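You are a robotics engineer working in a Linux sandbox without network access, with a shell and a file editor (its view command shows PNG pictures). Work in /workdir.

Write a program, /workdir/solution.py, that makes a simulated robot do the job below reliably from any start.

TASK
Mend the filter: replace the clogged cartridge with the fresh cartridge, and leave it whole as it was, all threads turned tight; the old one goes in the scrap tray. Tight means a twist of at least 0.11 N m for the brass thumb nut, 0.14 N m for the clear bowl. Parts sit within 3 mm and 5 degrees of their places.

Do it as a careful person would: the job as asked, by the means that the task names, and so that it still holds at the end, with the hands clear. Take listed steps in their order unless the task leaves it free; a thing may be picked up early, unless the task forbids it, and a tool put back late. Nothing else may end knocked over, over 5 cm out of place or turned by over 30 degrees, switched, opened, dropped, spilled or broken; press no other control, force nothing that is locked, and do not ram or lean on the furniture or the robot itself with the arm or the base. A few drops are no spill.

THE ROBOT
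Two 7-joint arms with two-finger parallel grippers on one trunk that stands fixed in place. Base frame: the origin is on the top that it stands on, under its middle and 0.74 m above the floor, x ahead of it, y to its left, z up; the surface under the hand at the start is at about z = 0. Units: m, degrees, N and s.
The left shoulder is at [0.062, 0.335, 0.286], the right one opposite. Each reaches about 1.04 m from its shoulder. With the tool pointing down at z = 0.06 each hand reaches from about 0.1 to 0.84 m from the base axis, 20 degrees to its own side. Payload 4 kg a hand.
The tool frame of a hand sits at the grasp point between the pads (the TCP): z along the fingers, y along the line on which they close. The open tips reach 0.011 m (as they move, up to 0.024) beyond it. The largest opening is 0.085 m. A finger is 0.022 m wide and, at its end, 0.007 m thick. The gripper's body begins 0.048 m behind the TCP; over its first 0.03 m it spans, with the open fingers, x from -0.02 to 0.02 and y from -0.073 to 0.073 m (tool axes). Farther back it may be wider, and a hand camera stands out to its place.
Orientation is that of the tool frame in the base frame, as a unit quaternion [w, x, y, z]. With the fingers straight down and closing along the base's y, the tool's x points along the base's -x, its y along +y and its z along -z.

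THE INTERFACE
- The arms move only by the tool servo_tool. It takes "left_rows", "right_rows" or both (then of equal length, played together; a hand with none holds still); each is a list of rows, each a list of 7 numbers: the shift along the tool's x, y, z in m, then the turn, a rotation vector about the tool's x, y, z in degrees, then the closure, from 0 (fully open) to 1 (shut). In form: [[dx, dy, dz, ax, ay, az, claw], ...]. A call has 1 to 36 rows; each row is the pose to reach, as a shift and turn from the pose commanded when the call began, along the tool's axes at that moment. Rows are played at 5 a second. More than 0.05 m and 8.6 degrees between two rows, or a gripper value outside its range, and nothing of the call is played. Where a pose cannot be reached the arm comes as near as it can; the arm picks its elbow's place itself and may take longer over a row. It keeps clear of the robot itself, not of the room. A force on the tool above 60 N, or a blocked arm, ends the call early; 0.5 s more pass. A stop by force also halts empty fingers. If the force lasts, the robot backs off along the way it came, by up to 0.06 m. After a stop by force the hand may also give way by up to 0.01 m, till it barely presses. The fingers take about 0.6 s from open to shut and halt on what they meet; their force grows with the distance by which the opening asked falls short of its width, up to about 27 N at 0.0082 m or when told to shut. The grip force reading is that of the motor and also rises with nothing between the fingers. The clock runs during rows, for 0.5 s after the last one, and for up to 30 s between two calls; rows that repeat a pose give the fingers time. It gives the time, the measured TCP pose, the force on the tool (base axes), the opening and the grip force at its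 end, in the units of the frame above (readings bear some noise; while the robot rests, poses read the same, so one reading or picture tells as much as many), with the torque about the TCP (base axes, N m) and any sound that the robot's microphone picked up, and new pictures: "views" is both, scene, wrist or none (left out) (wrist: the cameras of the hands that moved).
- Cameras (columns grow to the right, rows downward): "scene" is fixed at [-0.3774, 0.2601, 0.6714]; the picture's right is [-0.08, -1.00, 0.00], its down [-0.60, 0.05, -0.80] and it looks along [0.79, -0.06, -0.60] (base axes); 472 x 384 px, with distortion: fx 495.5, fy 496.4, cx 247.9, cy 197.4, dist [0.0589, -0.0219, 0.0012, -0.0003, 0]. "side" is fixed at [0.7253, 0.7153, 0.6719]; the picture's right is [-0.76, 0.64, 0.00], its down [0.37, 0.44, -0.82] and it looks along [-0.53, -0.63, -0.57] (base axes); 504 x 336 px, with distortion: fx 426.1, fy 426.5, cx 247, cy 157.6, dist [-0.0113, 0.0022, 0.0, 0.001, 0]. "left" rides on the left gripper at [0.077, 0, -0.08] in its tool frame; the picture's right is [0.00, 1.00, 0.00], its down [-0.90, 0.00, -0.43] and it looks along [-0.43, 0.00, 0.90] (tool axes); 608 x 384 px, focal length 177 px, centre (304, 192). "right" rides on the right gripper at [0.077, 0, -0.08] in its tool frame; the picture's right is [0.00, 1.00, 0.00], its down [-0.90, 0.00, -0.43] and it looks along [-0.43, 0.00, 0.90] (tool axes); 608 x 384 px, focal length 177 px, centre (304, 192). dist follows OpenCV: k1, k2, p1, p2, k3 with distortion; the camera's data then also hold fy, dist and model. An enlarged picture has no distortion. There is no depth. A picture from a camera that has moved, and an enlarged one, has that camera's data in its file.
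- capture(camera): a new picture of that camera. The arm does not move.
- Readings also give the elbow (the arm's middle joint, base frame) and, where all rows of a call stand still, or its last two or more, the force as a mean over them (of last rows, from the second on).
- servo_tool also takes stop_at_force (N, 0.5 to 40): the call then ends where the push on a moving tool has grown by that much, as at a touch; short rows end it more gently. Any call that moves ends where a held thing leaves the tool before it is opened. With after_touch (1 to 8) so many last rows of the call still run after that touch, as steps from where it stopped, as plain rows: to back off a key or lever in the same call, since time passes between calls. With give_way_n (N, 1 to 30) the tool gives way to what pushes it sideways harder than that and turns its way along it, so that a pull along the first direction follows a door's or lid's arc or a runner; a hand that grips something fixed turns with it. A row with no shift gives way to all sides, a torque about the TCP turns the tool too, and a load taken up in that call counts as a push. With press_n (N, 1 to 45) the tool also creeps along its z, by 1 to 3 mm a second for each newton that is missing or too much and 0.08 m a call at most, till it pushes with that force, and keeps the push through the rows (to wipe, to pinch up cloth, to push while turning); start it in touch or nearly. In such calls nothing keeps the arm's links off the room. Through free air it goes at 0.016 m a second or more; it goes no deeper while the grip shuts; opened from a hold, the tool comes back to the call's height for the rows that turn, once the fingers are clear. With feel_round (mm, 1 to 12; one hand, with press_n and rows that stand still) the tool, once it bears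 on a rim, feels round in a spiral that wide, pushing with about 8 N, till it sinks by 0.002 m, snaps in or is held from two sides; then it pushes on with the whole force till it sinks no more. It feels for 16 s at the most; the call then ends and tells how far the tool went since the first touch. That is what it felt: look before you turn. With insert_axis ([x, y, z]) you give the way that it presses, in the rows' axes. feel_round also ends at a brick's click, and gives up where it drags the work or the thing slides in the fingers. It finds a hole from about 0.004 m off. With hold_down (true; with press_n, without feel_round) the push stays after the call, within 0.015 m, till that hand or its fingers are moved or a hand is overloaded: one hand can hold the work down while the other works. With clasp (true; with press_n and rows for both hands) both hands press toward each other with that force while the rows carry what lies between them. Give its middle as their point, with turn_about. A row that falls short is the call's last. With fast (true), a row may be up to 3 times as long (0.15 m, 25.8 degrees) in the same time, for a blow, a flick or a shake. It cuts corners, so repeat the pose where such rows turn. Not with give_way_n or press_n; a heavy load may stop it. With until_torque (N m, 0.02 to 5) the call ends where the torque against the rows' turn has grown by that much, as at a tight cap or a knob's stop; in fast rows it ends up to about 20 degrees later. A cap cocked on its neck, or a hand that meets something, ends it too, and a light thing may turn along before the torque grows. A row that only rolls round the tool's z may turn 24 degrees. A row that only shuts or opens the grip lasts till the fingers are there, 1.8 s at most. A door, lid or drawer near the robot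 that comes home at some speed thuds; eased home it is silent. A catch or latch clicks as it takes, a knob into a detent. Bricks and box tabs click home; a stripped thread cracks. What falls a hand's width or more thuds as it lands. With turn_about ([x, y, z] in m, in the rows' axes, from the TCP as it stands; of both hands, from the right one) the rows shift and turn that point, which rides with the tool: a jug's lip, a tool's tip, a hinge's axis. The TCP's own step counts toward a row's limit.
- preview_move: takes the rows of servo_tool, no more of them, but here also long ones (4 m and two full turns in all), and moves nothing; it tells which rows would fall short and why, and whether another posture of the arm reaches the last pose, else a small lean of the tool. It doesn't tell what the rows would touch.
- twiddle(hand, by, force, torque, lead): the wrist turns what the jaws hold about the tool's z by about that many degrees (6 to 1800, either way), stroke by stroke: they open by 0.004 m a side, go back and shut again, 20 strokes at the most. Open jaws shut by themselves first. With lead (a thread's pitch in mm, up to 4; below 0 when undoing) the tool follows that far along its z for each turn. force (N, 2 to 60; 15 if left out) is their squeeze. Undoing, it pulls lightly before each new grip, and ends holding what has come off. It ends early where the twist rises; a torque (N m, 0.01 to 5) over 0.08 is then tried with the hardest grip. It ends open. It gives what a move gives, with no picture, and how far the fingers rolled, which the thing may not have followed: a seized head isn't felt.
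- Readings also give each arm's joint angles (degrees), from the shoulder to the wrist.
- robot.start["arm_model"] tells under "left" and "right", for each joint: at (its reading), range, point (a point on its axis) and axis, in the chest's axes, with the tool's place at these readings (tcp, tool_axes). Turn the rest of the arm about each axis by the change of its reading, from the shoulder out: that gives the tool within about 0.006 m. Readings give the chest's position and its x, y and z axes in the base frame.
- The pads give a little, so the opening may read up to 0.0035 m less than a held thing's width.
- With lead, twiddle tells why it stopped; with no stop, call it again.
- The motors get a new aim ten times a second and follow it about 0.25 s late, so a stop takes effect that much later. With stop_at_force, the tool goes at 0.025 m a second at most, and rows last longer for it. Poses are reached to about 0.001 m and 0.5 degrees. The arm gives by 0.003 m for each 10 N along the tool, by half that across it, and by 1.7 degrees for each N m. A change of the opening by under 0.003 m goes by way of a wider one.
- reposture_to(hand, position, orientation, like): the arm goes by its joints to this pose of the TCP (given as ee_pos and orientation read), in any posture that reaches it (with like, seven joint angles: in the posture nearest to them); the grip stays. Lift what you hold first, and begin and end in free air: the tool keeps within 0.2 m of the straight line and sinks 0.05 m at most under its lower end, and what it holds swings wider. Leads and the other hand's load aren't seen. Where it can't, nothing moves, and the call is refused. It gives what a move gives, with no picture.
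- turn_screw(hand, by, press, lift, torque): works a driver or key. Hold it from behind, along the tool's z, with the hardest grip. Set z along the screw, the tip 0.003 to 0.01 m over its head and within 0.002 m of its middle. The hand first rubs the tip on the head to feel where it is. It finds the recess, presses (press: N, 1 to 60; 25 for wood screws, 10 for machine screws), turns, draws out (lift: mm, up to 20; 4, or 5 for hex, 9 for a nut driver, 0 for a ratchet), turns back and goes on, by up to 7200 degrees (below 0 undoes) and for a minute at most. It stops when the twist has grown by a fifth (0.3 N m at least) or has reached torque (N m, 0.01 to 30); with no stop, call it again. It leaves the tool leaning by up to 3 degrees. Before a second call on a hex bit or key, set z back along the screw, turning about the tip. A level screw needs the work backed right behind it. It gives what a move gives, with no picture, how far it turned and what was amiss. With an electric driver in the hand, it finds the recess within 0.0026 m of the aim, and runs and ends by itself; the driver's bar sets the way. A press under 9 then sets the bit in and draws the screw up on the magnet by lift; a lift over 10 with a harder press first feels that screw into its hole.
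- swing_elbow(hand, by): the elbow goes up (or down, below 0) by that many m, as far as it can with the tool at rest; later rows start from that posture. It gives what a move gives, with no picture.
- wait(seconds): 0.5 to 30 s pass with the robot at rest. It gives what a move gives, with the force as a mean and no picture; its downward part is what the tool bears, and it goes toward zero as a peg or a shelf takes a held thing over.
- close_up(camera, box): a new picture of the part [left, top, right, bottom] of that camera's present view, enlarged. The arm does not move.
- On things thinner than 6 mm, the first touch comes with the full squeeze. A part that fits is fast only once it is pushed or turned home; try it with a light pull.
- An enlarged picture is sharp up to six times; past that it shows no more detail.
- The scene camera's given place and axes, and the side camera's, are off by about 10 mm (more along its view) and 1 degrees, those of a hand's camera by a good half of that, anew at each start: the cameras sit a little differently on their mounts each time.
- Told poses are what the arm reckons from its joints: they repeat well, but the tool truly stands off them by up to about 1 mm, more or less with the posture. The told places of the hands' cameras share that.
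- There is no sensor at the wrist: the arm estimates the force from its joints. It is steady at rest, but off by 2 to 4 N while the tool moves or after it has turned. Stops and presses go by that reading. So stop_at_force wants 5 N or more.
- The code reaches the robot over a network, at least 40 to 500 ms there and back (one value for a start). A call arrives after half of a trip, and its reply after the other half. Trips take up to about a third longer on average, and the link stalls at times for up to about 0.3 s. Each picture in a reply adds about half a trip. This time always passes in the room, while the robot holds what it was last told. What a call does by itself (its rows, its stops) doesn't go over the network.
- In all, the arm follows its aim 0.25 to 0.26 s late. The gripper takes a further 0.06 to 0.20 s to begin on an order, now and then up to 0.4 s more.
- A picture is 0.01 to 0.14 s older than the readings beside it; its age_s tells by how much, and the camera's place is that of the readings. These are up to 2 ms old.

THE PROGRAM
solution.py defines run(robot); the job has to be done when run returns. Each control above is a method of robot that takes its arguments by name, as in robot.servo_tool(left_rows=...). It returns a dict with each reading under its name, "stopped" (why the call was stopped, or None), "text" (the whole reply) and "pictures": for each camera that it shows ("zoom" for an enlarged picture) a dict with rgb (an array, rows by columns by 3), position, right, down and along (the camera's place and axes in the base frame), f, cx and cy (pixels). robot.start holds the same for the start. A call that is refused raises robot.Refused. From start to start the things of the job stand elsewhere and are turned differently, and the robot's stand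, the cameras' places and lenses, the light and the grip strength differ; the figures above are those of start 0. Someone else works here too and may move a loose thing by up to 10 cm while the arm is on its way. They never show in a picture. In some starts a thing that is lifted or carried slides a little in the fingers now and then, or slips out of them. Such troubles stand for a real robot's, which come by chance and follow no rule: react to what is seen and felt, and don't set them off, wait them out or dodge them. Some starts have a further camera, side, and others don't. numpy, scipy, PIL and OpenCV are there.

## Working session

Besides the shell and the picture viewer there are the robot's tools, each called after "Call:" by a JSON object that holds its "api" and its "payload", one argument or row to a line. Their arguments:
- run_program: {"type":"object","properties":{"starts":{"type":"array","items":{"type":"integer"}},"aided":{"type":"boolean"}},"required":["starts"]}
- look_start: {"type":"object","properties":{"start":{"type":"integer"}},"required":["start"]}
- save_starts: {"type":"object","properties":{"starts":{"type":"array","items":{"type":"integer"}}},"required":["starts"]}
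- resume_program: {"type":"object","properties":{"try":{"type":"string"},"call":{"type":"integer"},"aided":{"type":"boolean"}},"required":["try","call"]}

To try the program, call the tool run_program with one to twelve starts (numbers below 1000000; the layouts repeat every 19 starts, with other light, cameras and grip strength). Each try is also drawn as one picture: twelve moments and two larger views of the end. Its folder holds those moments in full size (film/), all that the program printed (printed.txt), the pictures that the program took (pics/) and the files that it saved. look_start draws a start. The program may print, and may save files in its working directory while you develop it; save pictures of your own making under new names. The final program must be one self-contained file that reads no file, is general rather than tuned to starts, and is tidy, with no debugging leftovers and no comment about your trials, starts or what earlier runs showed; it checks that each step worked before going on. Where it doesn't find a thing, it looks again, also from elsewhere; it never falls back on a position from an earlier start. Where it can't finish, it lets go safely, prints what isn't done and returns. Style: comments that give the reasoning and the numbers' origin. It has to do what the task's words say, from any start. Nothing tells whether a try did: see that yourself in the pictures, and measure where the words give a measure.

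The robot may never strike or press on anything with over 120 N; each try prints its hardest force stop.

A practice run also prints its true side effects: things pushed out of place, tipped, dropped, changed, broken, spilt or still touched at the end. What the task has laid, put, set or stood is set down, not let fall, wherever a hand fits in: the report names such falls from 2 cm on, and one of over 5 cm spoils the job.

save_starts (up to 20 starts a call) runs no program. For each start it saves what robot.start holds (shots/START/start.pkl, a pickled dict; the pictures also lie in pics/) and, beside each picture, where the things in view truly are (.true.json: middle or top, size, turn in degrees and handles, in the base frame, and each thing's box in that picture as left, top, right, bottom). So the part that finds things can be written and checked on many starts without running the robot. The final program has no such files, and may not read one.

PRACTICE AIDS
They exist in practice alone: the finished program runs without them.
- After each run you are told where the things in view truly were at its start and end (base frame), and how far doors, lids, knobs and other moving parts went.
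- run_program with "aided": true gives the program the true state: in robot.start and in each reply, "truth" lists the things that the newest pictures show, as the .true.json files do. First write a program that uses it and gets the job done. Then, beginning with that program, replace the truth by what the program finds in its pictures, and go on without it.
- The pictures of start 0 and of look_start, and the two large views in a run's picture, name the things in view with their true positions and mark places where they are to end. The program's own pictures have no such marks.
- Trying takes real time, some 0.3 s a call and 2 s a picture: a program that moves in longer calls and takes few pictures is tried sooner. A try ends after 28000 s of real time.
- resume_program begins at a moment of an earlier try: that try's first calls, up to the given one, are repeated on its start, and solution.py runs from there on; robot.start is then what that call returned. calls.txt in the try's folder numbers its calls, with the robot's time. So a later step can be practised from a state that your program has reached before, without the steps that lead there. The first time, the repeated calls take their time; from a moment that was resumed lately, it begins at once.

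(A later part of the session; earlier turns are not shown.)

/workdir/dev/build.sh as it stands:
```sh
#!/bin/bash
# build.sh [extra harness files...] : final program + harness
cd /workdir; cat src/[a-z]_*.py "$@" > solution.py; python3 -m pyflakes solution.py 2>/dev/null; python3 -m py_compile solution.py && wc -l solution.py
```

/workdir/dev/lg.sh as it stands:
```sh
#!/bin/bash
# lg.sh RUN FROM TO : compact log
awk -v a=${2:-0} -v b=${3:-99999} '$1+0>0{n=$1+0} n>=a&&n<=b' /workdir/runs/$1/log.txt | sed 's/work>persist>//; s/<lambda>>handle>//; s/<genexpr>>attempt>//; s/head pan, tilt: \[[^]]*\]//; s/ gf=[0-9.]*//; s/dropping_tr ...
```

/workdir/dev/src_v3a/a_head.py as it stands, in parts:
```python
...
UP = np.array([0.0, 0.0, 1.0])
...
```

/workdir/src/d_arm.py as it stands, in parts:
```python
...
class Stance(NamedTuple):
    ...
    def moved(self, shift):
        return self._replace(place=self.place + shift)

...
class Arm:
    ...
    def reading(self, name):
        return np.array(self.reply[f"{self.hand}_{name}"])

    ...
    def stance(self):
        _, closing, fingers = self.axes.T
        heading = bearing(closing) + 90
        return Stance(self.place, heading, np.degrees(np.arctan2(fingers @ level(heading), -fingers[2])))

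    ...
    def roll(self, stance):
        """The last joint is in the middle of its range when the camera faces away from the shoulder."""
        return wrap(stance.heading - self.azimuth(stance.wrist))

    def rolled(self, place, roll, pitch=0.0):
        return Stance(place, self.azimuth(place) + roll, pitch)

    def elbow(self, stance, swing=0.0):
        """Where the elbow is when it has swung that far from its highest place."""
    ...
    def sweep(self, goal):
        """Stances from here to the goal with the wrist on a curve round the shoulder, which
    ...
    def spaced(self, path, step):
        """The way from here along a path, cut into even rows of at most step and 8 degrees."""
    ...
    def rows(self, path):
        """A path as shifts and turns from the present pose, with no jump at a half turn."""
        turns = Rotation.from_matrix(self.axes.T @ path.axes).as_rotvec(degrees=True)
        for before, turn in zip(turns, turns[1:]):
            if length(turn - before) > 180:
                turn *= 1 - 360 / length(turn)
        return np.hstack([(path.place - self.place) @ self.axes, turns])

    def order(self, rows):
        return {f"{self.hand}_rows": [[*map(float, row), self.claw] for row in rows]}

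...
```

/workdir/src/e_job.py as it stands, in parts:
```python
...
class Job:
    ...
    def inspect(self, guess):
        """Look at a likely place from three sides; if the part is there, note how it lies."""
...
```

```bash
cd /workdir; grep -n "##" runs/020_start40/log.txt | head -30; n=$(grep -B3 -m1 "fell short" runs/020_start40/log.txt | head -1 | cut -d' ' -f1); echo $n; Q=1 W=330 dev/lg.sh 020_start40 $((n-14)) $((n+16))
```

```text
1:## STRESS steps [1, 4, 5]
138:## STRESS drop brass thumb nut step 1 at [0.151 0.135 0.093]
141:## take off the brass thumb nut: it slipped out of the fingers
320:## STRESS drop brass thumb nut step 4 at [0.111 0.191 0.084]
323:## screw the brass thumb nut tight: it slipped out of the fingers
400:## screw the brass thumb nut tight: the arm fell short of its aim
403:## screw the brass thumb nut tight: the arm fell short of its aim
406:## screw the brass thumb nut tight: the arm fell short of its aim
409:## screw the brass thumb nut tight: the arm fell short of its aim
412:## screw the brass thumb nut tight: the arm fell short of its aim
415:## screw the brass thumb nut tight: the arm fell short of its aim
418:## screw the brass thumb nut tight: the arm fell short of its aim
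421:## screw the brass thumb nut tight: the arm fell short of its aim
424:## screw the brass thumb nut tight: the arm fell short of its aim
425:## Stopped: could not screw the brass thumb nut tight. Not done: screw the brass thumb nut tight; screw the clear bowl tight.
427:## lift the hand clear: the arm fell short of its aim
323
309 attempt>pick_up>plan_grasp>choose>can_follow preview_move right hand would fall short: row 11 12 13 14 15 16 17 18 19 20 21 22 23 24 25 26 27 28 29 30 31 32 33 34 35 (row 11: the arm would meet the other arm; short by 0.005 m and 1.0 degrees; no clear posture reaches the last pose from here; it does with the tool turned by [
310 attempt>pick_up>plan_grasp>choose>can_follow preview_move right hand would fall short: row 13 14 15 16 17 18 19 20 21 22 23 24 25 26 27 28 29 30 31 32 33 34 35 (row 13: the arm would meet the other arm; short by 0.004 m and 1.0 degrees; no clear posture reaches the last pose from here; it does with the tool turned by [26.0 1
311 attempt>pick_up>plan_grasp>choose>can_follow preview_move right hand would fall short: row 13 14 15 16 17 18 19 20 21 22 23 24 25 26 27 28 29 30 31 32 33 34 35 (row 13: the arm would meet the other arm; short by 0.008 m and 4.0 degrees; no clear posture reaches the last pose from here; it does with the tool turned by [29.0 -
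312 attempt>pick_up>plan_grasp>choose>can_follow preview_move right hand would fall short: row 9 10 11 12 13 14 15 16 17 18 19 20 21 22 23 24 25 26 27 28 29 30 31 32 33 34 35 (row 9: the arm would meet the other arm; short by 0.006 m and 2.0 degrees; no clear posture reaches the last pose from here; it does with the tool turned 
313 attempt>pick_up>plan_grasp>choose>can_follow preview_move right hand would fall short: row 12 13 14 15 16 17 18 19 20 21 22 23 24 25 26 27 28 29 30 31 32 33 34 35 (row 12: the arm would meet the other arm; short by 0.005 m and 1.0 degrees; no clear posture reaches the last pose from here; it does with the tool turned by [9.0
314 attempt>pick_up>plan_grasp>choose>can_follow preview_move right hand would fall short: row 11 12 13 14 15 16 17 18 19 20 21 22 23 24 25 26 27 28 29 30 31 32 33 34 35 (row 11: the arm would meet the other arm; short by 0.014 m and 2.0 degrees; no clear posture reaches the last pose from here; it does with the tool turned by [
315 attempt>pick_up>shove>open_to 1 t=493.6 p=[0.2295 0.2253 0.3398] hd=120 tilt=0.3 F=[-0.4 -0.5 -1.4] o=0.0 q=[74 40 4 43 -2 97 48] 
316 attempt>pick_up>shove>plan_shove>choose>can_follow preview_move right hand would fall short: row 17 18 19 20 21 22 23 24 25 26 27 28 29 30 31 32 33 34 35 (row 17: the arm would meet the other arm; short by 0.005 m and 1.0 degrees; another posture of the arm reaches the last pose)
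317 attempt>pick_up>shove>plan_shove>choose>can_follow preview_move every row is in reach
318 attempt>pick_up>shove>travel>cross>move 5 t=495.9 p=[0.1428 0.1908 0.2498] hd=158 tilt=10.6 F=[-0.5 -2.2 -0.7] o=0.0 q=[86 34 -1 70 11 79 68] 
319 attempt>pick_up>shove>travel>cross>move 5 t=497.4 p=[0.0762 0.1982 0.1598] hd=-165 tilt=21.3 F=[-3.7 -2.2 0.1] o=0.0 q=[97 37 -6 88 29 58 78] 
320 attempt>pick_up>shove>travel>cross>move 4 t=499.9 p=[-0.0083 0.223 0.1182] hd=-135 tilt=30.2 F=[-4.8 -0.6 2.6] o=0.0 q=[92 43 -32 98 67 55 64] 
321 attempt>pick_up>shove>travel>cross>raise_elbow swing_elbow {'by': 0.3} t=500.8 p=[-0.0073 0.2235 0.1192] hd=-135 tilt=30.1 F=[-4.8 -0.9 2.4] o=0.0 q=[92 43 -32 98 67 55 64] right hand out of reach approached as far as the arm can: row 1
322 attempt>pick_up>shove>travel>move 2 t=501.8 p=[-0.0071 0.2239 0.0879] hd=-135 tilt=29.9 F=[-5.9 -2.4 1.8] o=0.0 q=[93 46 -30 98 70 53 61] 
323 attempt>pick_up>shove>creep>move 14 {'stop_at_force': 10} t=505.2 p=[0.0179 0.2487 0.0277] hd=-135 tilt=29.9 F=[1.8 0.6 -1.2] o=0.0 q=[92 53 -26 96 76 48 58] 
324 attempt>pick_up>shove 23 {'stop_at_force': 10} t=510.4 p=[0.0346 0.1829 0.0272] hd=-135 tilt=30.3 F=[0.0 0.2 0.8] o=0.0 q=[92 48 -24 110 84 44 44] 
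325 attempt>pick_up>shove>move 5 t=514.1 p=[0.0272 0.1751 0.0458] hd=-135 tilt=30.2 F=[0.5 1.4 0.3] o=0.0 q=[68 88 -91 110 111 110 51] right hand out of reach approached as far as the arm can: row 2 (row 2: the arm would meet the robot's body; short by 0.006 m and 0.0 degrees)
## screw the nut tight: the arm fell short of its aim
326 attempt>find>open_to 1 t=515.5 p=[0.027 0.1752 0.0458] hd=-135 tilt=30.2 F=[0.0 1.2 0.4] o=0.0849 q=[68 88 -91 110 111 110 51] 
327 attempt>find>rise>move 6 t=516.3 p=[0.027 0.1752 0.0458] hd=-135 tilt=30.2 F=[0.0 1.4 0.1] o=0.0849 q=[68 88 -91 110 111 110 51] right hand out of reach approached as far as the arm can: row 1 (row 1: the arm would meet the robot's body; short by 0.017 m and 0.0 degrees)
## screw the nut tight: the arm fell short of its aim
328 attempt>find>open_to 1 t=517.1 p=[0.027 0.1752 0.0458] hd=-135 tilt=30.2 F=[-0.3 1.2 0.1] o=0.0849 q=[68 88 -91 110 111 110 51] 
329 attempt>find>rise>move 6 t=517.9 p=[0.027 0.1752 0.0458] hd=-135 tilt=30.2 F=[-0.1 1.1 0.4] o=0.0849 q=[68 88 -91 110 111 110 51] right hand out of reach approached as far as the arm can: row 1 (row 1: the arm would meet the robot's body; short by 0.017 m and 0.0 degrees)
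## screw the nut tight: the arm fell short of its aim
330 attempt>find>open_to 1 t=518.7 p=[0.027 0.1752 0.0458] hd=-135 tilt=30.2 F=[-0.1 1.4 0.6] o=0.0849 q=[68 88 -91 110 111 110 51] 
331 attempt>find>rise>move 6 t=519.6 p=[0.027 0.1752 0.0458] hd=-135 tilt=30.2 F=[-0.3 0.9 0.1] o=0.0849 q=[68 88 -91 110 111 110 51] right hand out of reach approached as far as the arm can: row 1 (row 1: the arm would meet the robot's body; short by 0.017 m and 0.0 degrees)
## screw the nut tight: the arm fell short of its aim
332 attempt>find>open_to 1 t=520.4 p=[0.027 0.1752 0.0458] hd=-135 tilt=30.2 F=[-0.3 0.7 0.2] o=0.0849 q=[68 88 -91 110 111 110 51] 
333 attempt>find>rise>move 6 t=521.2 p=[0.027 0.1752 0.0458] hd=-135 tilt=30.2 F=[-0.4 1.0 0.6] o=0.0849 q=[68 88 -91 110 111 110 51] right hand out of reach approached as far as the arm can: row 1 (row 1: the arm would meet the robot's body; short by 0.017 m and 0.0 degrees)
## screw the nut tight: the arm fell short of its aim
334 attempt>find>open_to 1 t=522.0 p=[0.027 0.1752 0.0458] hd=-135 tilt=30.2 F=[-0.3 0.9 0.5] o=0.0849 q=[68 88 -91 110 111 110 51] 
335 attempt>find>rise>move 6 t=522.8 p=[0.027 0.1752 0.0458] hd=-135 tilt=30.2 F=[-0.1 0.6 0.4] o=0.0849 q=[68 88 -91 110 111 110 51] right hand out of reach approached as far as the arm can: row 1 (row 1: the arm would meet the robot's body; short by 0.017 m and 0.0 degrees)
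## screw the nut tight: the arm fell short of its aim
336 attempt>find>open_to 1 t=523.6 p=[0.027 0.1752 0.0458] hd=-135 tilt=30.2 F=[0.0 0.9 0.4] o=0.0849 q=[68 88 -91 110 111 110 51] 
337 attempt>find>rise>move 6 t=524.4 p=[0.027 0.1752 0.0458] hd=-135 tilt=30.2 F=[-0.2 0.7 0.5] o=0.0849 q=[68 88 -91 110 111 110 51] right hand out of reach approached as far as the arm can: row 1 (row 1: the arm would meet the robot's body; short by 0.017 m and 0.0 degrees)
## screw the nut tight: the arm fell short of its aim
338 attempt>find>open_to 1 t=525.1 p=[0.027 0.1752 0.0458] hd=-135 tilt=30.2 F=[0.0 0.8 0.7] o=0.0849 q=[68 88 -91 110 111 110 51] 
339 attempt>find>rise>move 6 t=525.9 p=[0.027 0.1752 0.0458] hd=-135 tilt=30.2 F=[-0.1 1.0 0.7] o=0.0849 q=[68 88 -91 110 111 110 51] right hand out of reach approached as far as the arm can: row 1 (row 1: the arm would meet the robot's body; short by 0.017 m and 0.0 degrees)
## screw the nut tight: the arm fell short of its aim
```

```bash
cd /workdir; grep -n "##" runs/020_start59/log.txt | head -30; n=$(grep -B30 -m1 "cannot get" runs/020_start59/log.txt | grep '^[0-9]' | tail -1 | cut -d' ' -f1); echo $n; Q=1 W=330 dev/lg.sh 020_start59 $((n-30)) $((n+6)) | tail -42
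```

```text
1:## STRESS steps [1, 2, 3]
133:## STRESS drop brass thumb nut step 1 at [0.149 0.137 0.092]
136:## take off the brass thumb nut: it slipped out of the fingers
234:## STRESS drop clogged cartridge step 2 at [0.207 0.133 0.148]
237:## put the clogged cartridge in the scrap tray: it slipped out of the fingers
316:## STRESS drop fresh cartridge step 3 at [0.21  0.063 0.12 ]
319:## put the fresh cartridge on the filter: it slipped out of the fingers
372:## put the fresh cartridge on the filter: the fingers met something on their way to it
440:## put the fresh cartridge on the filter: the fingers met something on their way to it
614:## screw the brass thumb nut tight: the arm cannot get there
622:## screw the brass thumb nut tight: the arm cannot get there
630:## screw the brass thumb nut tight: the arm cannot get there
638:## screw the brass thumb nut tight: the arm cannot get there
646:## screw the brass thumb nut tight: the arm cannot get there
654:## screw the brass thumb nut tight: the arm cannot get there
662:## screw the brass thumb nut tight: the arm cannot get there
670:## screw the brass thumb nut tight: the arm cannot get there
678:## screw the brass thumb nut tight: the arm cannot get there
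686:## screw the brass thumb nut tight: the arm cannot get there
687:## Stopped: could not screw the brass thumb nut tight. Not done: screw the brass thumb nut tight; screw the clear bowl tight.
695:## let go of the brass thumb nut: the arm cannot get there
484
455 attempt>slip_on>lower_onto_filter>travel>rise>move 4 t=838.2 p=[0.1684 0.2258 0.1151] hd=80 tilt=0.4 F=[0.4 0.3 0.0] o=0.0329 q=[75 45 -8 75 6 60 -3] 
456 attempt>slip_on>lower_onto_filter>travel>cross>move 5 t=840.2 p=[0.194 0.1508 0.1347] hd=75 tilt=0.1 F=[-1.0 0.7 -0.9] o=0.0329 q=[71 36 -6 90 4 54 -2] 
457 attempt>slip_on>lower_onto_filter>travel>cross>move 4 t=841.9 p=[0.2052 0.1106 0.1813] hd=71 tilt=0.4 F=[-0.2 0.2 -1.1] o=0.0329 q=[68 28 -5 94 3 58 -3] 
458 attempt>slip_on>lower_onto_filter>travel>move 1 t=842.9 p=[0.2035 0.1094 0.1754] hd=72 tilt=0.3 F=[0.4 -0.2 0.1] o=0.0329 q=[68 28 -5 95 3 57 -3] 
459 attempt>slip_on>lower_onto_filter>move 1 t=844.0 p=[0.2045 0.1099 0.1765] hd=72 tilt=0.2 F=[0.4 0.1 0.1] o=0.0329 q=[68 28 -5 95 3 57 -3] 
460 attempt>slip_on>lower_onto_filter 30 {'stop_at_force': 8} t=850.9 p=[0.2041 0.1098 0.0959] hd=72 tilt=0.1 F=[0.1 -0.2 1.6] o=0.0329 q=[68 36 -5 100 4 45 -4] row 30: TOUCH
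461 attempt>slip_on>lower_onto_filter>press 6 {'press_n': 8} t=852.9 p=[0.2042 0.1101 0.0958] hd=72 tilt=0.3 F=[-0.3 -0.8 7.4] o=0.0329 q=[68 36 -5 100 4 45 -4] 
462 attempt>slip_on>lower_onto_filter>press>nudge 1 t=854.0 p=[0.2042 0.1101 0.0959] hd=72 tilt=0.3 F=[-0.4 0.0 3.3] o=0.0329 q=[68 36 -5 100 4 45 -4] 
463 attempt>slip_on>let_go>release>open_to 1 t=855.4 p=[0.2042 0.1102 0.095] hd=72 tilt=0.3 F=[-0.7 0.6 0.4] o=0.0521 q=[68 36 -5 100 4 45 -4] 
464 attempt>slip_on>let_go>move 4 t=857.1 p=[0.2046 0.1106 0.1497] hd=72 tilt=0.1 F=[0.4 0.2 -0.7] o=0.0521 q=[68 31 -6 96 4 53 -3] 
465 attempt>slip_on>check_home>over_filter>travel>cross>move 1 t=858.3 p=[0.2041 0.1099 0.1693] hd=72 tilt=0.1 F=[-0.1 0.2 -0.3] o=0.0521 q=[68 29 -6 95 4 56 -3] 
466 attempt>slip_on>check_home>close_up close_up 
 FIT check_home fresh 0.41 at [0.2038 0.1106 0.0722] ax [0. 0. 1.] moved [-0.6 0.3 0.2] ERR [-0.2 0.6 0.2] tilt 0
467 attempt>pick_up>plan_grasp>choose>can_follow preview_move every row is in reach
468 attempt>pick_up>travel>cross>move 4 t=861.3 p=[0.1282 0.1151 0.1459] hd=101 tilt=10.0 F=[-0.3 -0.6 -0.7] o=0.0521 q=[75 36 -13 89 11 66 10] 
469 attempt>pick_up>travel>cross>move 4 t=863.0 p=[0.0821 0.127 0.1218] hd=131 tilt=19.9 F=[1.6 -2.2 -1.0] o=0.0521 q=[85 44 -17 83 22 74 22] 
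470 attempt>pick_up>travel>cross>move 4 t=864.6 p=[0.0415 0.1713 0.1171] hd=160 tilt=30.0 F=[2.7 -1.1 -2.0] o=0.0521 q=[97 51 -18 74 36 81 35] 
471 attempt>pick_up>travel>move 1 t=865.7 p=[0.0413 0.171 0.0972] hd=160 tilt=30.0 F=[2.7 -0.6 -1.3] o=0.0521 q=[97 52 -18 76 37 79 34] 
472 attempt>pick_up>open_to 1 t=866.9 p=[0.0414 0.1709 0.0973] hd=160 tilt=29.9 F=[2.8 0.2 -1.5] o=0.0439 q=[97 52 -18 76 37 79 34] 
473 attempt>pick_up>confirm>close_up close_up 
 FIT confirm nut 0.55 at [0.088 0.1537 0.013 ] ax [-0.94 0.34 0. ] moved [-0.4 0. 0. ] ERR [-1. 0.7 0. ] tilt 90
 FIT confirm nut 0.55 at [0.0842 0.1551 0.013 ] ax [ 0.94 -0.34 -0. ] moved [-4.1 1.4 0. ] ERR [-4.8 2.1 0. ] tilt 90
474 attempt>pick_up>creep>move 10 {'stop_at_force': 10} t=870.8 p=[0.0651 0.1618 0.0541] hd=160 tilt=29.9 F=[-1.0 -2.3 0.0] o=0.0439 q=[95 54 -16 80 39 72 32] 
475 attempt>pick_up>confirm>close_up close_up 
 FIT confirm nut 0.55 at [0.0879 0.1537 0.013 ] ax [-0.94 0.34 0. ] moved [-0. -0.1 0. ] ERR [-1.1 0.7 0. ] tilt 90
 FIT confirm nut 0.55 at [0.0842 0.1551 0.013 ] ax [ 0.94 -0.34 -0. ] moved [-3.8 1.3 0. ] ERR [-4.8 2.1 0. ] tilt 90
476 attempt>pick_up 6 {'stop_at_force': 10} t=873.7 p=[0.0785 0.1575 0.0289] hd=160 tilt=29.9 F=[-0.1 0.8 -0.4] o=0.0439 q=[94 56 -16 82 40 68 30] 
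477 attempt>pick_up>grip>open_to 1 t=875.2 p=[0.0782 0.1573 0.029] hd=160 tilt=30.4 F=[1.2 1.2 0.2] o=0.0252 q=[95 56 -16 82 41 68 31] 
478 attempt>screw_on>lower_onto_filter>put_aside>plan_spot>choose>lift_off>rise>move 4 t=878.8 p=[0.078 0.1573 0.0945] hd=160 tilt=30.2 F=[0.4 1.1 0.0] o=0.0252 q=[94 50 -16 81 38 74 35] 
479 attempt>screw_on>lower_onto_filter>put_aside>plan_spot>choose>can_follow preview_move right hand would fall short: row 6 7 8 9 10 11 12 13 14 15 16 17 18 19 20 21 22 23 24 25 26 27 28 29 (row 6: the arm would meet the robot's body; short by 0.006 m and 2.0 degrees; another posture of the arm reaches the last pose)
480 attempt>screw_on>lower_onto_filter>put_aside>plan_spot>choose>can_follow preview_move right hand would fall short: row 21 22 23 24 25 26 27 28 29 30 31 32 33 34 35 (row 21: the arm would meet the other arm; short by 0.007 m and 3.0 degrees; another posture of the arm reaches the last pose)
481 attempt>screw_on>lower_onto_filter>put_aside>plan_spot>choose>can_follow preview_move right hand would fall short: row 25 26 27 28 29 30 31 32 (row 25: the arm would meet the other arm; short by 0.006 m and 2.0 degrees; another posture of the arm reaches the last pose)
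482 attempt>screw_on>lower_onto_filter>put_aside>plan_spot>choose>can_follow preview_move right hand would fall short: row 11 12 13 14 15 16 17 18 19 20 21 22 23 24 25 26 27 28 29 30 31 32 33 34 35 (row 11: the arm would meet the other arm; short by 0.004 m and 2.0 degrees; another posture of the arm reaches the last pose)
483 attempt>screw_on>lower_onto_filter>put_aside>plan_spot>choose>can_follow preview_move right hand would fall short: row 19 20 21 22 23 24 25 26 27 28 29 30 31 32 33 34 35 (row 19: the arm would meet the other arm; short by 0.005 m and 2.0 degrees; another posture of the arm reaches the last pose)
484 attempt>screw_on>lower_onto_filter>put_aside>plan_spot>choose>can_follow preview_move right hand would fall short: row 10 11 12 13 14 15 16 17 18 19 20 21 22 23 24 25 26 27 28 29 30 31 32 33 34 35 (row 10: the arm would meet the other arm; short by 0.003 m and 1.0 degrees; another posture of the arm reaches the last pose)
## screw the nut tight: the arm cannot get there
485 attempt>get_rid>comes_off>nudge 1 t=882.9 p=[0.0755 0.1576 0.0979] hd=160 tilt=30.4 F=[0.5 1.3 -0.8] o=0.0252 q=[95 50 -16 81 38 75 35] 
486 attempt>get_rid>put_aside>plan_spot>choose>can_follow preview_move right hand would fall short: row 6 7 8 9 10 11 12 13 14 15 16 17 18 19 20 21 22 23 24 25 26 27 28 29 (row 6: the arm would meet the robot's body; short by 0.007 m and 2.0 degrees; another posture of the arm reaches the last pose)
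487 attempt>get_rid>put_aside>plan_spot>choose>can_follow preview_move right hand would fall short: row 21 22 23 24 25 26 27 28 29 30 31 32 33 34 35 (row 21: the arm would meet the robot's body; short by 0.006 m and 2.0 degrees; another posture of the arm reaches the last pose)
488 attempt>get_rid>put_aside>plan_spot>choose>can_follow preview_move right hand would fall short: row 25 26 27 28 29 30 31 32 33 34 35 (row 25: the arm would meet the other arm; short by 0.007 m and 3.0 degrees; another posture of the arm reaches the last pose)
489 attempt>get_rid>put_aside>plan_spot>choose>can_follow preview_move right hand would fall short: row 11 12 13 14 15 16 17 18 19 20 21 22 23 24 25 26 27 28 29 30 31 32 33 34 35 (row 11: the arm would meet the other arm; short by 0.004 m and 2.0 degrees; another posture of the arm reaches the last pose)
490 attempt>get_rid>put_aside>plan_spot>choose>can_follow preview_move right hand would fall short: row 19 20 21 22 23 24 25 26 27 28 29 30 31 32 33 34 35 (row 19: the arm would meet the other arm; short by 0.004 m and 2.0 degrees; another posture of the arm reaches the last pose)
```

```bash
cd /workdir; sed -n 320,330p runs/020_start40/calls.txt | cut -c1-200; cat > dev/x_escape.py <<'EOF'

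def run(robot):
    arm = Arm(robot, 'right')
    def show(tag):
        print(tag, np.round(arm.place,3), np.round(arm.stance[1:],1), np.round(arm.reading('joint angles')), arm.reading('elbow'), np.round(arm.elbow(arm.stance),3), np.round(arm.stance.wrist,3))
    show('start')
    def pv(tag, path):
        print(tag, robot.preview_move(**arm.order(arm.rows(arm.spaced(path, 0.03))))['text'][:330])
    here = arm.stance
    home = arm.rolled(np.array([0.205,0.11,0.17]), 0)
    def tests():
        here = arm.stance
        pv('up', here.moved(UP*0.1))
        pv('straighten', here._replace(pitch=0.0))
        pv('up straighten', here.moved(UP*0.1)._replace(pitch=0.0))
        pv('sweep', arm.sweep(home))
    tests()
    r = robot.swing_elbow(hand='right', by=0.3); arm.reply = r; show('swing'); print(r['text'][-300:])
    tests()
    try:
        home = arm.rolled(np.array([0.205,0.11,0.34]), 0)
        q = np.roll(Rotation.from_matrix(home.axes).as_quat(), 1)
        r = robot.reposture_to(hand='right', position=list(map(float, home.place)), orientation=list(map(float, q)), like=[68,20,-5,75,3,80,-3]); arm.reply = r; show('reposture'); print(r['text'][-300:])
    except robot.Refused as e:
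        print('refused', e)
EOF
dev/build.sh dev/x_escape.py
```

```text
320 499.9 s servo_tool
321 500.8 s swing_elbow
322 501.8 s servo_tool
323 505.2 s servo_tool
324 510.4 s servo_tool
325 514.1 s servo_tool
326 515.5 s servo_tool
327 516.3 s servo_tool
328 517.1 s servo_tool
329 517.9 s servo_tool
330 518.7 s servo_tool
1522 solution.py
```

Call:
{"api": "resume_program", "payload": {
  "try": "020_start40",
  "call": 325,
  "aided": true
}}

```text
start 40: the program ran to its end; ended at 522 s after 10 calls; force stops 0; side effects: none; picture: runs/021_start40/film.png
truly, at the start (base frame, m): fresh cartridge middle [0.212, 0.01, 0.026], turned -160.0 degrees; brass thumb nut middle [0.205, 0.11, 0.106], turned -90.0 degrees; clear bowl middle [0.205, 0.11, 0.087], turned -90.0 degrees; clogged cartridge middle [0.205, 0.11, 0.072], turned -90.0 degrees; scrap tray top [0.215, 0.36, 0.004], turned -90.0 degrees; leaflet middle [0.471, 0.089, 0.133], turned -77.0 degrees; scrap tray middle [0.215, 0.36, 0.02], turned -90.0 degrees
truly, at the end (base frame, m): fresh cartridge middle [0.204, 0.11, 0.072], turned -149.0 degrees; brass thumb nut middle [0.075, 0.159, 0.008], turned 4.0 degrees; clear bowl middle [0.301, -0.069, 0.041], turned -146.0 degrees; clogged cartridge middle [0.215, 0.341, 0.03], turned -125.0 degrees; scrap tray top [0.215, 0.36, 0.004], turned -90.0 degrees; leaflet middle [0.471, 0.089, 0.133], turned -77.0 degrees; scrap tray middle [0.215, 0.36, 0.02], turned -90.0 degrees
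start [0.027 0.175 0.046] [224.9 -30.2] [ 68.  88. -91. 110. 111. 110.  51.] [0.2319 0.054  0.3048] [-0.037 -0.063  0.597] [-0.083  0.065  0.314]
up right hand would fall short: row 1, 2, 3, 4 (row 1: the arm would meet the robot's body; short by 0.025 m and 0.0 degrees; no clear posture reaches the last pose from here; it does with the tool turned by [-9.0, -9.0, -8.0] degrees about the base axes)
straighten every row is in reach
up straighten every row is in reach
sweep right hand would fall short: row 1, 2, 3, 4, 5, 6, 7 (row 1: the arm would meet the robot's body; short by 0.025 m and 8.0 degrees; another posture of the arm reaches the last pose)
swing [0.027 0.175 0.046] [224.9 -30.2] [ 68.  88. -91. 110. 111. 110.  51.] [0.231  0.054  0.3051] [-0.037 -0.063  0.597] [-0.084  0.065  0.314]
 0.0
right_finger_force: 18.4
right_joint angles: [67.6, 88.3, -91.1, 110.4, 111.2, 110.4, 51.1]
right_elbow: [0.231, 0.054, 0.3051]
right hand out of reach, approached as far as the arm can: row 1
chest position: [0.0, -0.0001, 0.2859]
chest axes: [[1.0, 0.0, 0.0], [0.0, 1.0, 0.0], [0.0, 0.0, 1.0]]
up right hand would fall short: row 1, 2, 3, 4 (row 1: the arm would meet the robot's body; short by 0.025 m and 0.0 degrees; no clear posture reaches the last pose from here; it does with the tool turned by [-9.0, -9.0, -8.0] degrees about the base axes)
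straighten every row is in reach
up straighten every row is in reach
sweep right hand would fall short: row 1, 2, 3, 4, 5, 6, 7 (row 1: the arm would meet the robot's body; short by 0.025 m and 8.0 degrees; another posture of the arm reaches the last pose)
reposture [0.205 0.11  0.339] [71.8 -0.1] [66. 21. -8. 74.  3. 85. -2.] [ 0.126  -0.1929  0.6781] [ 0.107 -0.187  0.679] [0.205 0.11  0.649]
[6.0, -1.2, -4.8]
right_ft_torque: [0.13, 1.23, 0.13]
right_opening: 0.0
right_finger_force: 19.0
right_joint angles: [66.3, 21.4, -8.1, 74.2, 3.0, 84.7, -2.3]
right_elbow: [0.126, -0.1929, 0.6781]
chest position: [0.0, -0.0001, 0.2859]
chest axes: [[1.0, 0.0, 0.0], [0.0, 1.0, 0.0], [0.0, 0.0, 1.0]]
```

```bash
cd /workdir; W=250 dev/lg.sh 020_start58 255 280; echo; n=$(grep -B3 -m1 "fell short" runs/020_start26/log.txt | head -1 | cut -d' ' -f1); Q=1 W=330 dev/lg.sh 020_start26 $((n-4)) $((n+6))
```

```text
255 attempt>find><genexpr>>inspect>circle>travel>cross>move 4 t=460.9 p=[0.2301 0.1736 0.3403] hd=90 tilt=0.5 F=[0.0 -1.6 0.4] o=0.0852 
256 attempt>find><genexpr>>inspect>circle>travel>cross>move 4 t=462.5 p=[0.3132 0.1732 0.3401] hd=60 tilt=0.3 F=[-2.4 0.0 -1.3] o=0.0852 
257 attempt>find><genexpr>>inspect>circle>travel>cross>move 4 t=464.0 p=[0.4004 0.1595 0.3399] hd=30 tilt=0.2 F=[-0.5 0.1 0.3] o=0.0852 
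258 attempt>find><genexpr>>inspect>circle>picture capture taken
259 attempt>find><genexpr>>inspect>close_up close_up 
 FIT locate clogged 0.07 at [0.3207 0.2015 0.0278] ax [0. 0.01 1. ] moved [-0.1 1.9 1.8] ERR [ 17.7 -11.5 10.8] tilt 90
 FIT locate clogged 0.09 at [0.3203 0.1969 0.0225] ax [-0.21 -0.18 0.96] moved [-0.5 -2.7 -3.5] ERR [ 17.3 -16.1 5.5] tilt 90
 FIT locate clogged 0.07 at [0.3207 0.2015 0.0278] ax [-0. -0.01 -1. ] moved [-0.1 1.9 1.8] ERR [ 17.7 -11.5 10.8] tilt 90
 FIT locate clogged 0.09 at [0.3203 0.1969 0.0225] ax [ 0.21 0.18 -0.96] moved [-0.5 -2.7 -3.5] ERR [ 17.3 -16.1 5.5] tilt 90
 FIT locate clogged 0.61 at [0.3013 0.214 0.0165] ax [ 0.78 -0.62 0.01] moved [ 1.3 4. -10.5] ERR [-1.7 1. -0.5] tilt 90
 FIT locate clogged 0.61 at [0.3013 0.2139 0.0165] ax [ 0.78 -0.62 0.01] moved [ 1.3 3.9 -10.5] ERR [-1.7 0.9 -0.5] tilt 90
 FIT locate clogged 0.60 at [0.3013 0.214 0.0165] ax [-0.78 0.62 -0.01] moved [ 1.3 -1.2 -0.5] ERR [-1.7 1. -0.5] tilt 90
 FIT locate clogged 0.60 at [0.3013 0.2139 0.0164] ax [-0.78 0.63 -0.01] moved [ 1.3 -1.3 -0.6] ERR [-1.7 0.9 -0.6] tilt 90
 FIT locate clogged 0.61 at [0.3013 0.214 0.0165] ax [-0.78 0.62 -0.01] moved [ 1.3 4. -10.5] ERR [-1.7 1. -0.5] tilt 90
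 FIT locate clogged 0.61 at [0.3013 0.2139 0.0165] ax [-0.78 0.62 -0.01] moved [ 1.3 3.9 -10.5] ERR [-1.7 0.9 -0.5] tilt 90
 FIT locate clogged 0.60 at [0.3013 0.214 0.0165] ax [ 0.78 -0.62 0.01] moved [ 1.3 -1.2 -0.5] ERR [-1.7 1. -0.5] tilt 90
 FIT locate clogged 0.60 at [0.3013 0.2139 0.0164] ax [ 0.78 -0.63 0.01] moved [ 1.3 -1.3 -0.6] ERR [-1.7 0.9 -0.6] tilt 90
260 attempt>pick_up>plan_grasp>choose>can_follow preview_move every row is in reach
261 attempt>pick_up>travel>cross>move 6 t=472.8 p=[0.3609 0.1856 0.2537] hd=76 tilt=0.2 F=[-1.2 -0.4 0.7] o=0.0852 
262 attempt>pick_up>travel>cross>move 5 t=474.6 p=[0.3277 0.205 0.1807] hd=113 tilt=0.2 F=[-0.8 -3.1 0.4] o=0.0852 
263 attempt>pick_up>travel>cross>move 5 t=476.3 p=[0.2921 0.2209 0.1092] hd=152 tilt=0.3 F=[1.2 -2.1 -0.3] o=0.0852 
264 attempt>pick_up>open_to 1 t=477.7 p=[0.2914 0.2211 0.1094] hd=152 tilt=0.4 F=[1.3 -2.1 0.3] o=0.0423 
265 attempt>pick_up>confirm>close_up close_up 
 FIT confirm clogged 0.72 at [0.3012 0.2138 0.017 ] ax [-0.78 0.62 0. ] moved [-0. -0.2 0. ] ERR [-1.8 0.8 0. ] tilt 90
266 attempt>pick_up>creep>move 9 {'stop_at_force': 10} t=480.7 p=[0.2921 0.2211 0.0647] hd=151 tilt=0.4 F=[-0.9 -1.6 -0.7] o=0.0423 
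267 attempt>pick_up>confirm>close_up close_up 
 FIT confirm clogged 0.74 at [0.3012 0.2138 0.017 ] ax [-0.78 0.62 0. ] moved [-0. -0. 0.] ERR [-1.8 0.8 0. ] tilt 90
268 attempt>pick_up 8 {'stop_at_force': 10} t=483.6 p=[0.2918 0.2214 0.0294] hd=151 tilt=0.3 F=[0.2 0.0 0.0] o=0.0423 
269 attempt>pick_up>grip>open_to 1 t=485.0 p=[0.2919 0.2214 0.0295] hd=151 tilt=0.2 F=[0.5 0.6 0.1] o=0.0327 
270 attempt>put_in_tray>plan_tray_spot>choose>can_follow preview_move every row is in reach
271 attempt>put_in_tray>travel>rise>move 4 t=487.2 p=[0.2923 0.2217 0.0943] hd=151 tilt=0.2 F=[0.6 1.2 -1.1] o=0.0327 
272 attempt>put_in_tray>travel>cross>move 4 t=488.8 p=[0.3508 0.2417 0.1008] hd=142 tilt=0.3 F=[-0.1 0.5 -2.3] o=0.0327 
273 attempt>put_in_tray>travel>cross>move 3 t=490.1 p=[0.3962 0.2542 0.0985] hd=135 tilt=0.1 F=[0.1 1.3 -1.8] o=0.0327 
274 attempt>put_in_tray>travel>move 1 t=491.1 p=[0.3971 0.2527 0.0944] hd=135 tilt=0.1 F=[0.1 0.6 -1.2] o=0.0327 
275 attempt>put_in_tray>look_for_tray>picture capture taken
276 attempt>put_in_tray>touch_down 10 {'stop_at_force': 10} t=494.4 p=[0.3965 0.2534 0.0449] hd=135 tilt=0.2 F=[0.9 -0.2 -0.8] o=0.0327 
277 attempt>put_in_tray>touch_down 23 {'stop_at_force': 6} t=496.9 p=[0.3965 0.2539 0.0335] hd=135 tilt=0.1 F=[-0.4 -0.8 2.0] o=0.0327 row 9: TOUCH
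278 attempt>put_in_tray>picture capture taken
279 attempt>put_in_tray>let_go>release>open_to 1 t=498.6 p=[0.3966 0.2539 0.0334] hd=135 tilt=0.1 F=[0.0 -0.3 1.3] o=0.0519 
280 attempt>put_in_tray>let_go>move 4 t=500.1 p=[0.3965 0.2536 0.0873] hd=135 tilt=0.1 F=[-1.4 0.6 0.3] o=0.0519 
bash: ##: arithmetic syntax error: operand expected (error token is "##")
```

```bash
cd /workdir; grep -B6 -A5 -m1 "fell short of" runs/020_start26/log.txt | sed 's/work>persist>//; s/<lambda>>handle>//; s/head pan, tilt: \[[^]]*\]//' | cut -c1-360; grep -n "shove" runs/020_start5[28]/log.txt | grep -v preview | cut -c1-250 | sed 's/work>persist>//; s/<lambda>>handle>//' | tail -30
```

```text
## STRESS drop brass thumb nut step 4 at [0.24  0.139 0.084]
225 attempt>screw_on>lower_onto_filter>dropping_travel 4  t=475.8 p=[0.2286, 0.0882, 0.1184] hd=69 tilt=1.3 F=[4.4, 10.9, -0.4] o=0.0308 gf=4.1 q=[79, 31, 16, 103, -12, 46, 12] el=[0.11, -0.11, 0.64] 
226 attempt>screw_on>lower_onto_filter>dropping_travel>open_to 1  t=477.3 p=[0.2287, 0.088, 0.1188] hd=69 tilt=1.0 F=[3.9, 9.4, -0.7] o=0.0308 gf=30.6 q=[78, 32, 16, 103, -12, 46, 12] el=[0.11, -0.11, 0.64] 
## screw the brass thumb nut tight: stress: still between the fingers
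227 attempt>find>open_to 1  t=479.9 p=[0.2293, 0.0894, 0.1194] hd=69 tilt=1.7 F=[0.6, -2.2, 0.5] o=0.0851 gf=0.1 q=[79, 31, 16, 103, -11, 45, 12] el=[0.11, -0.12, 0.65] 
228 attempt>find>rise>move 2  t=481.2 p=[0.226, 0.0822, 0.1476] hd=69 tilt=0.4 F=[1.9, -2.2, 0.8] o=0.0851 gf=0.0 q=[79, 29, 16, 101, -10, 52, 11] el=[0.1, -0.13, 0.65] 
## screw the brass thumb nut tight: the arm fell short of its aim
229 attempt>find>open_to 1  t=482.3 p=[0.2261, 0.0821, 0.1475] hd=69 tilt=0.4 F=[2.2, -2.1, 1.0] o=0.0851 gf=0.1 q=[79, 29, 16, 101, -10, 52, 11] el=[0.1, -0.13, 0.65] 
230 attempt>find>circle>choose>can_follow preview_move  every row is in reach
231 attempt>find>circle>dropping_travel>travel>cross>move 4  t=484.9 p=[0.281, 0.1131, 0.2588] hd=64 tilt=0.2 F=[1.8, -1.8, -0.8] o=0.0851 gf=0.0 q=[74, 28, 18, 80, -9, 74, 8] el=[0.12, -0.14, 0.66] 
232 attempt>find>circle>dropping_travel>travel>cross>move 3  t=486.5 p=[0.3259, 0.1324, 0.3392] hd=60 tilt=0.2 F=[0.3, -2.1, 0.1] o=0.0851 gf=0.2 q=[70, 32, 20, 58, -10, 91, 7] el=[0.14, -0.12, 0.64] 
233 attempt>find>circle>picture capture  taken
runs/020_start52/log.txt:338:281 attempt>pick_up>shove>open_to 1  t=437.4 p=[-0.0955, 0.0951, 0.3404] hd=-150 tilt=0.0 F=[-0.2, 0.8, -3.1] o=0.0 gf=30.3 q=[89, 23, -33, 76, 12, 85, 90] el=[0.07, -0.17, 0.68] 
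runs/020_start52/log.txt:340:283 attempt>pick_up>shove>dropping_travel>travel>cross>move 6  t=440.0 p=[0.0234, 0.0584, 0.2747] hd=163 tilt=8.1 F=[-0.3, 0.1, -4.0] o=0.0 gf=29.7 q=[87, 17, -19, 94, 13, 74, 54] el=[0.07, -0
runs/020_start52/log.txt:341:284 attempt>pick_up>shove>dropping_travel>travel>cross>move 6  t=441.7 p=[0.0833, -0.0404, 0.2086] hd=116 tilt=15.2 F=[-1.1, 1.2, -0.3] o=0.0 gf=30.1 q=[84, 16, -10, 111, 9, 68, 18] el=[0.08, 
runs/020_start52/log.txt:342:285 attempt>pick_up>shove>dropping_travel>travel>cross>move 6  t=443.5 p=[0.0565, -0.1259, 0.1432] hd=69 tilt=23.8 F=[0.6, 0.7, -1.0] o=0.0 gf=30.1 q=[82, 20, 0, 125, -6, 59, -10] el=[0.08, -0
runs/020_start52/log.txt:343:286 attempt>pick_up>shove>dropping_travel>travel>cross>move 5  t=445.1 p=[-0.003, -0.132, 0.1189] hd=30 tilt=30.2 F=[0.3, 0.7, 0.2] o=0.0 gf=29.5 q=[76, 22, 2, 134, -29, 50, -21] el=[0.1, -0.1
runs/020_start52/log.txt:344:287 attempt>pick_up>shove>dropping_travel>travel>move 2  t=446.1 p=[-0.0011, -0.1312, 0.0888] hd=30 tilt=30.1 F=[-0.6, -0.7, -0.5] o=0.0 gf=29.4 q=[75, 28, 0, 136, -31, 44, -17] el=[0.12, -0.1
runs/020_start52/log.txt:345:288 attempt>pick_up>shove>creep>move 15 {'stop_at_force': 10} t=449.6 p=[-0.0324, -0.1499, 0.0282] hd=30 tilt=29.7 F=[-0.4, 2.2, -0.2] o=0.0 gf=29.5 q=[74, 40, -8, 142, -46, 25, -5] el=[0.14, 
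runs/020_start52/log.txt:346:289 attempt>pick_up>shove 23 {'stop_at_force': 10} t=454.8 p=[0.0358, -0.1489, 0.0275] hd=30 tilt=29.9 F=[-0.6, -0.2, -0.1] o=0.0 gf=29.5 q=[67, 40, 0, 138, -35, 32, -2] el=[0.17, -0.09, 0.61]
runs/020_start52/log.txt:347:290 attempt>pick_up>shove>move 5  t=456.4 p=[0.0665, -0.1311, 0.0879] hd=30 tilt=30.2 F=[0.0, -1.4, -0.2] o=0.0 gf=30.0 q=[68, 29, 7, 132, -25, 49, -10] el=[0.14, -0.14, 0.65] 
runs/020_start52/log.txt:439:369 attempt>pick_up>shove>open_to 1  t=522.4 p=[0.0254, 0.0351, 0.3404] hd=180 tilt=0.1 F=[0.8, -2.0, -1.1] o=0.0 gf=28.3 q=[70, 10, -30, 91, 5, 81, 79] el=[0.09, -0.27, 0.7] 
runs/020_start52/log.txt:441:371 attempt>pick_up>shove>dropping_travel>travel>cross>move 5  t=524.6 p=[0.102, -0.0108, 0.2495] hd=143 tilt=10.4 F=[0.8, 0.4, -0.2] o=0.0 gf=27.7 q=[74, 11, -19, 107, 12, 70, 44] el=[0.09, -
runs/020_start52/log.txt:442:372 attempt>pick_up>shove>dropping_travel>travel>cross>move 5  t=526.2 p=[0.1144, -0.0989, 0.1607] hd=105 tilt=21.3 F=[1.0, -0.2, 1.3] o=0.0 gf=28.0 q=[76, 19, -12, 120, 12, 63, 9] el=[0.1, -0
runs/020_start52/log.txt:443:373 attempt>pick_up>shove>dropping_travel>travel>cross>move 4  t=527.6 p=[0.0677, -0.1515, 0.1191] hd=75 tilt=30.2 F=[0.6, 0.0, 0.4] o=0.0 gf=27.5 q=[75, 26, -8, 126, -1, 58, -8] el=[0.11, -0.
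runs/020_start52/log.txt:444:374 attempt>pick_up>shove>dropping_travel>travel>move 2  t=528.5 p=[0.067, -0.1517, 0.0881] hd=75 tilt=30.3 F=[0.4, -0.4, -0.3] o=0.0 gf=28.1 q=[76, 31, -7, 127, -1, 52, -7] el=[0.12, -0.12, 0
runs/020_start52/log.txt:445:375 attempt>pick_up>shove>creep>move 14 {'stop_at_force': 10} t=531.9 p=[0.0578, -0.1845, 0.0276] hd=75 tilt=29.7 F=[-0.1, 0.1, -0.5] o=0.0 gf=27.7 q=[78, 40, -6, 135, 0, 34, -9] el=[0.12, -0.
runs/020_start52/log.txt:446:376 attempt>pick_up>shove 23 {'stop_at_force': 10} t=537.1 p=[0.093, -0.1262, 0.0279] hd=75 tilt=29.8 F=[0.0, -1.6, 0.2] o=0.0 gf=27.9 q=[74, 42, -5, 123, 2, 45, -6] el=[0.14, -0.06, 0.6] 
runs/020_start52/log.txt:447:377 attempt>pick_up>shove>move 5  t=538.6 p=[0.1019, -0.0923, 0.0895] hd=75 tilt=29.7 F=[-1.8, -2.4, -0.5] o=0.0 gf=28.4 q=[73, 35, -6, 116, 1, 59, -6] el=[0.13, -0.1, 0.63] 
runs/020_start58/log.txt:134:102 attempt>pick_up>shove>open_to 1  t=164.0 p=[0.1753, 0.0057, 0.3404] hd=0 tilt=0.4 F=[1.0, 0.8, 1.1] o=0.0 gf=17.0 q=[86, 6, 17, 94, -1, 80, -69] el=[0.07, -0.29, 0.7] 
runs/020_start58/log.txt:136:104 attempt>pick_up>shove>dropping_travel>travel>cross>move 4  t=166.2 p=[0.1678, 0.1143, 0.2555] hd=-5 tilt=9.9 F=[0.9, -0.7, 1.3] o=0.0 gf=16.9 q=[83, 25, 20, 86, -18, 75, -64] el=[0.09, -0.
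runs/020_start58/log.txt:137:105 attempt>pick_up>shove>dropping_travel>travel>cross>move 4  t=167.8 p=[0.1682, 0.2271, 0.1765] hd=-10 tilt=20.2 F=[-0.1, 0.3, 0.1] o=0.0 gf=16.9 q=[76, 44, 16, 70, -32, 76, -64] el=[0.13, -
runs/020_start58/log.txt:138:106 attempt>pick_up>shove>dropping_travel>travel>cross>move 4  t=169.3 p=[0.1793, 0.3452, 0.1217] hd=-15 tilt=30.0 F=[-0.4, -0.1, 0.3] o=0.0 gf=17.7 q=[70, 66, 12, 38, -40, 85, -73] el=[0.19, 
runs/020_start58/log.txt:139:107 attempt>pick_up>shove>dropping_travel>travel>move 2  t=170.4 p=[0.1801, 0.3451, 0.0936] hd=-15 tilt=30.0 F=[-0.9, 0.5, 1.7] o=0.0 gf=16.7 q=[70, 67, 11, 40, -40, 82, -72] el=[0.2, 0.03, 0.
runs/020_start58/log.txt:140:108 attempt>pick_up>shove>creep>move 14 {'stop_at_force': 10} t=174.0 p=[0.1456, 0.3558, 0.0376] hd=-15 tilt=29.7 F=[0.9, -1.2, 3.9] o=0.0 gf=17.2 q=[73, 70, 10, 43, -41, 75, -71] el=[0.18, 0.
runs/020_start58/log.txt:141:109 attempt>pick_up>shove 24 {'stop_at_force': 10} t=179.2 p=[0.1746, 0.3059, 0.0382] hd=-15 tilt=29.9 F=[-0.9, 2.4, 1.1] o=0.0 gf=17.2 q=[70, 65, 10, 56, -42, 71, -62] el=[0.19, 0.03, 0.46] s
runs/020_start58/log.txt:142:110 attempt>pick_up>shove>move 5  t=181.0 p=[0.2087, 0.2971, 0.0992] hd=-15 tilt=29.9 F=[-0.6, 2.2, 1.6] o=0.0 gf=16.7 q=[67, 61, 11, 52, -40, 79, -64] el=[0.21, 0.01, 0.49] 
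```

```bash
cd /workdir; cp -r src dev/src_v3b; cat > /tmp/e1.py <<'EOF'
import sys; sys.path.insert(0,'/workdir/dev')
from ed import *
import inspect
print(inspect.signature(sub))
A='d_arm.py'; J='e_job.py'
EOF
python3 /tmp/e1.py; cat dev/ed.py
```

```text
(f, a, b, n=1)
def sub(f,a,b,n=1):
    f='/workdir/src/'+f if '/' not in f else f
    s=open(f).read(); assert s.count(a)>=1,(f,'missing',a[:60]); assert n==0 or s.count(a)==n,(f,s.count(a),a[:60])
    open(f,'w').write(s.replace(a,b))
def cut(f,a,b,new):
    f='/workdir/src/'+f if '/' not in f else f
    s=open(f).read(); i=s.index(a); j=s.index(b,i+1) if b else len(s)
    open(f,'w').write(s[:i]+new+s[j:])
```

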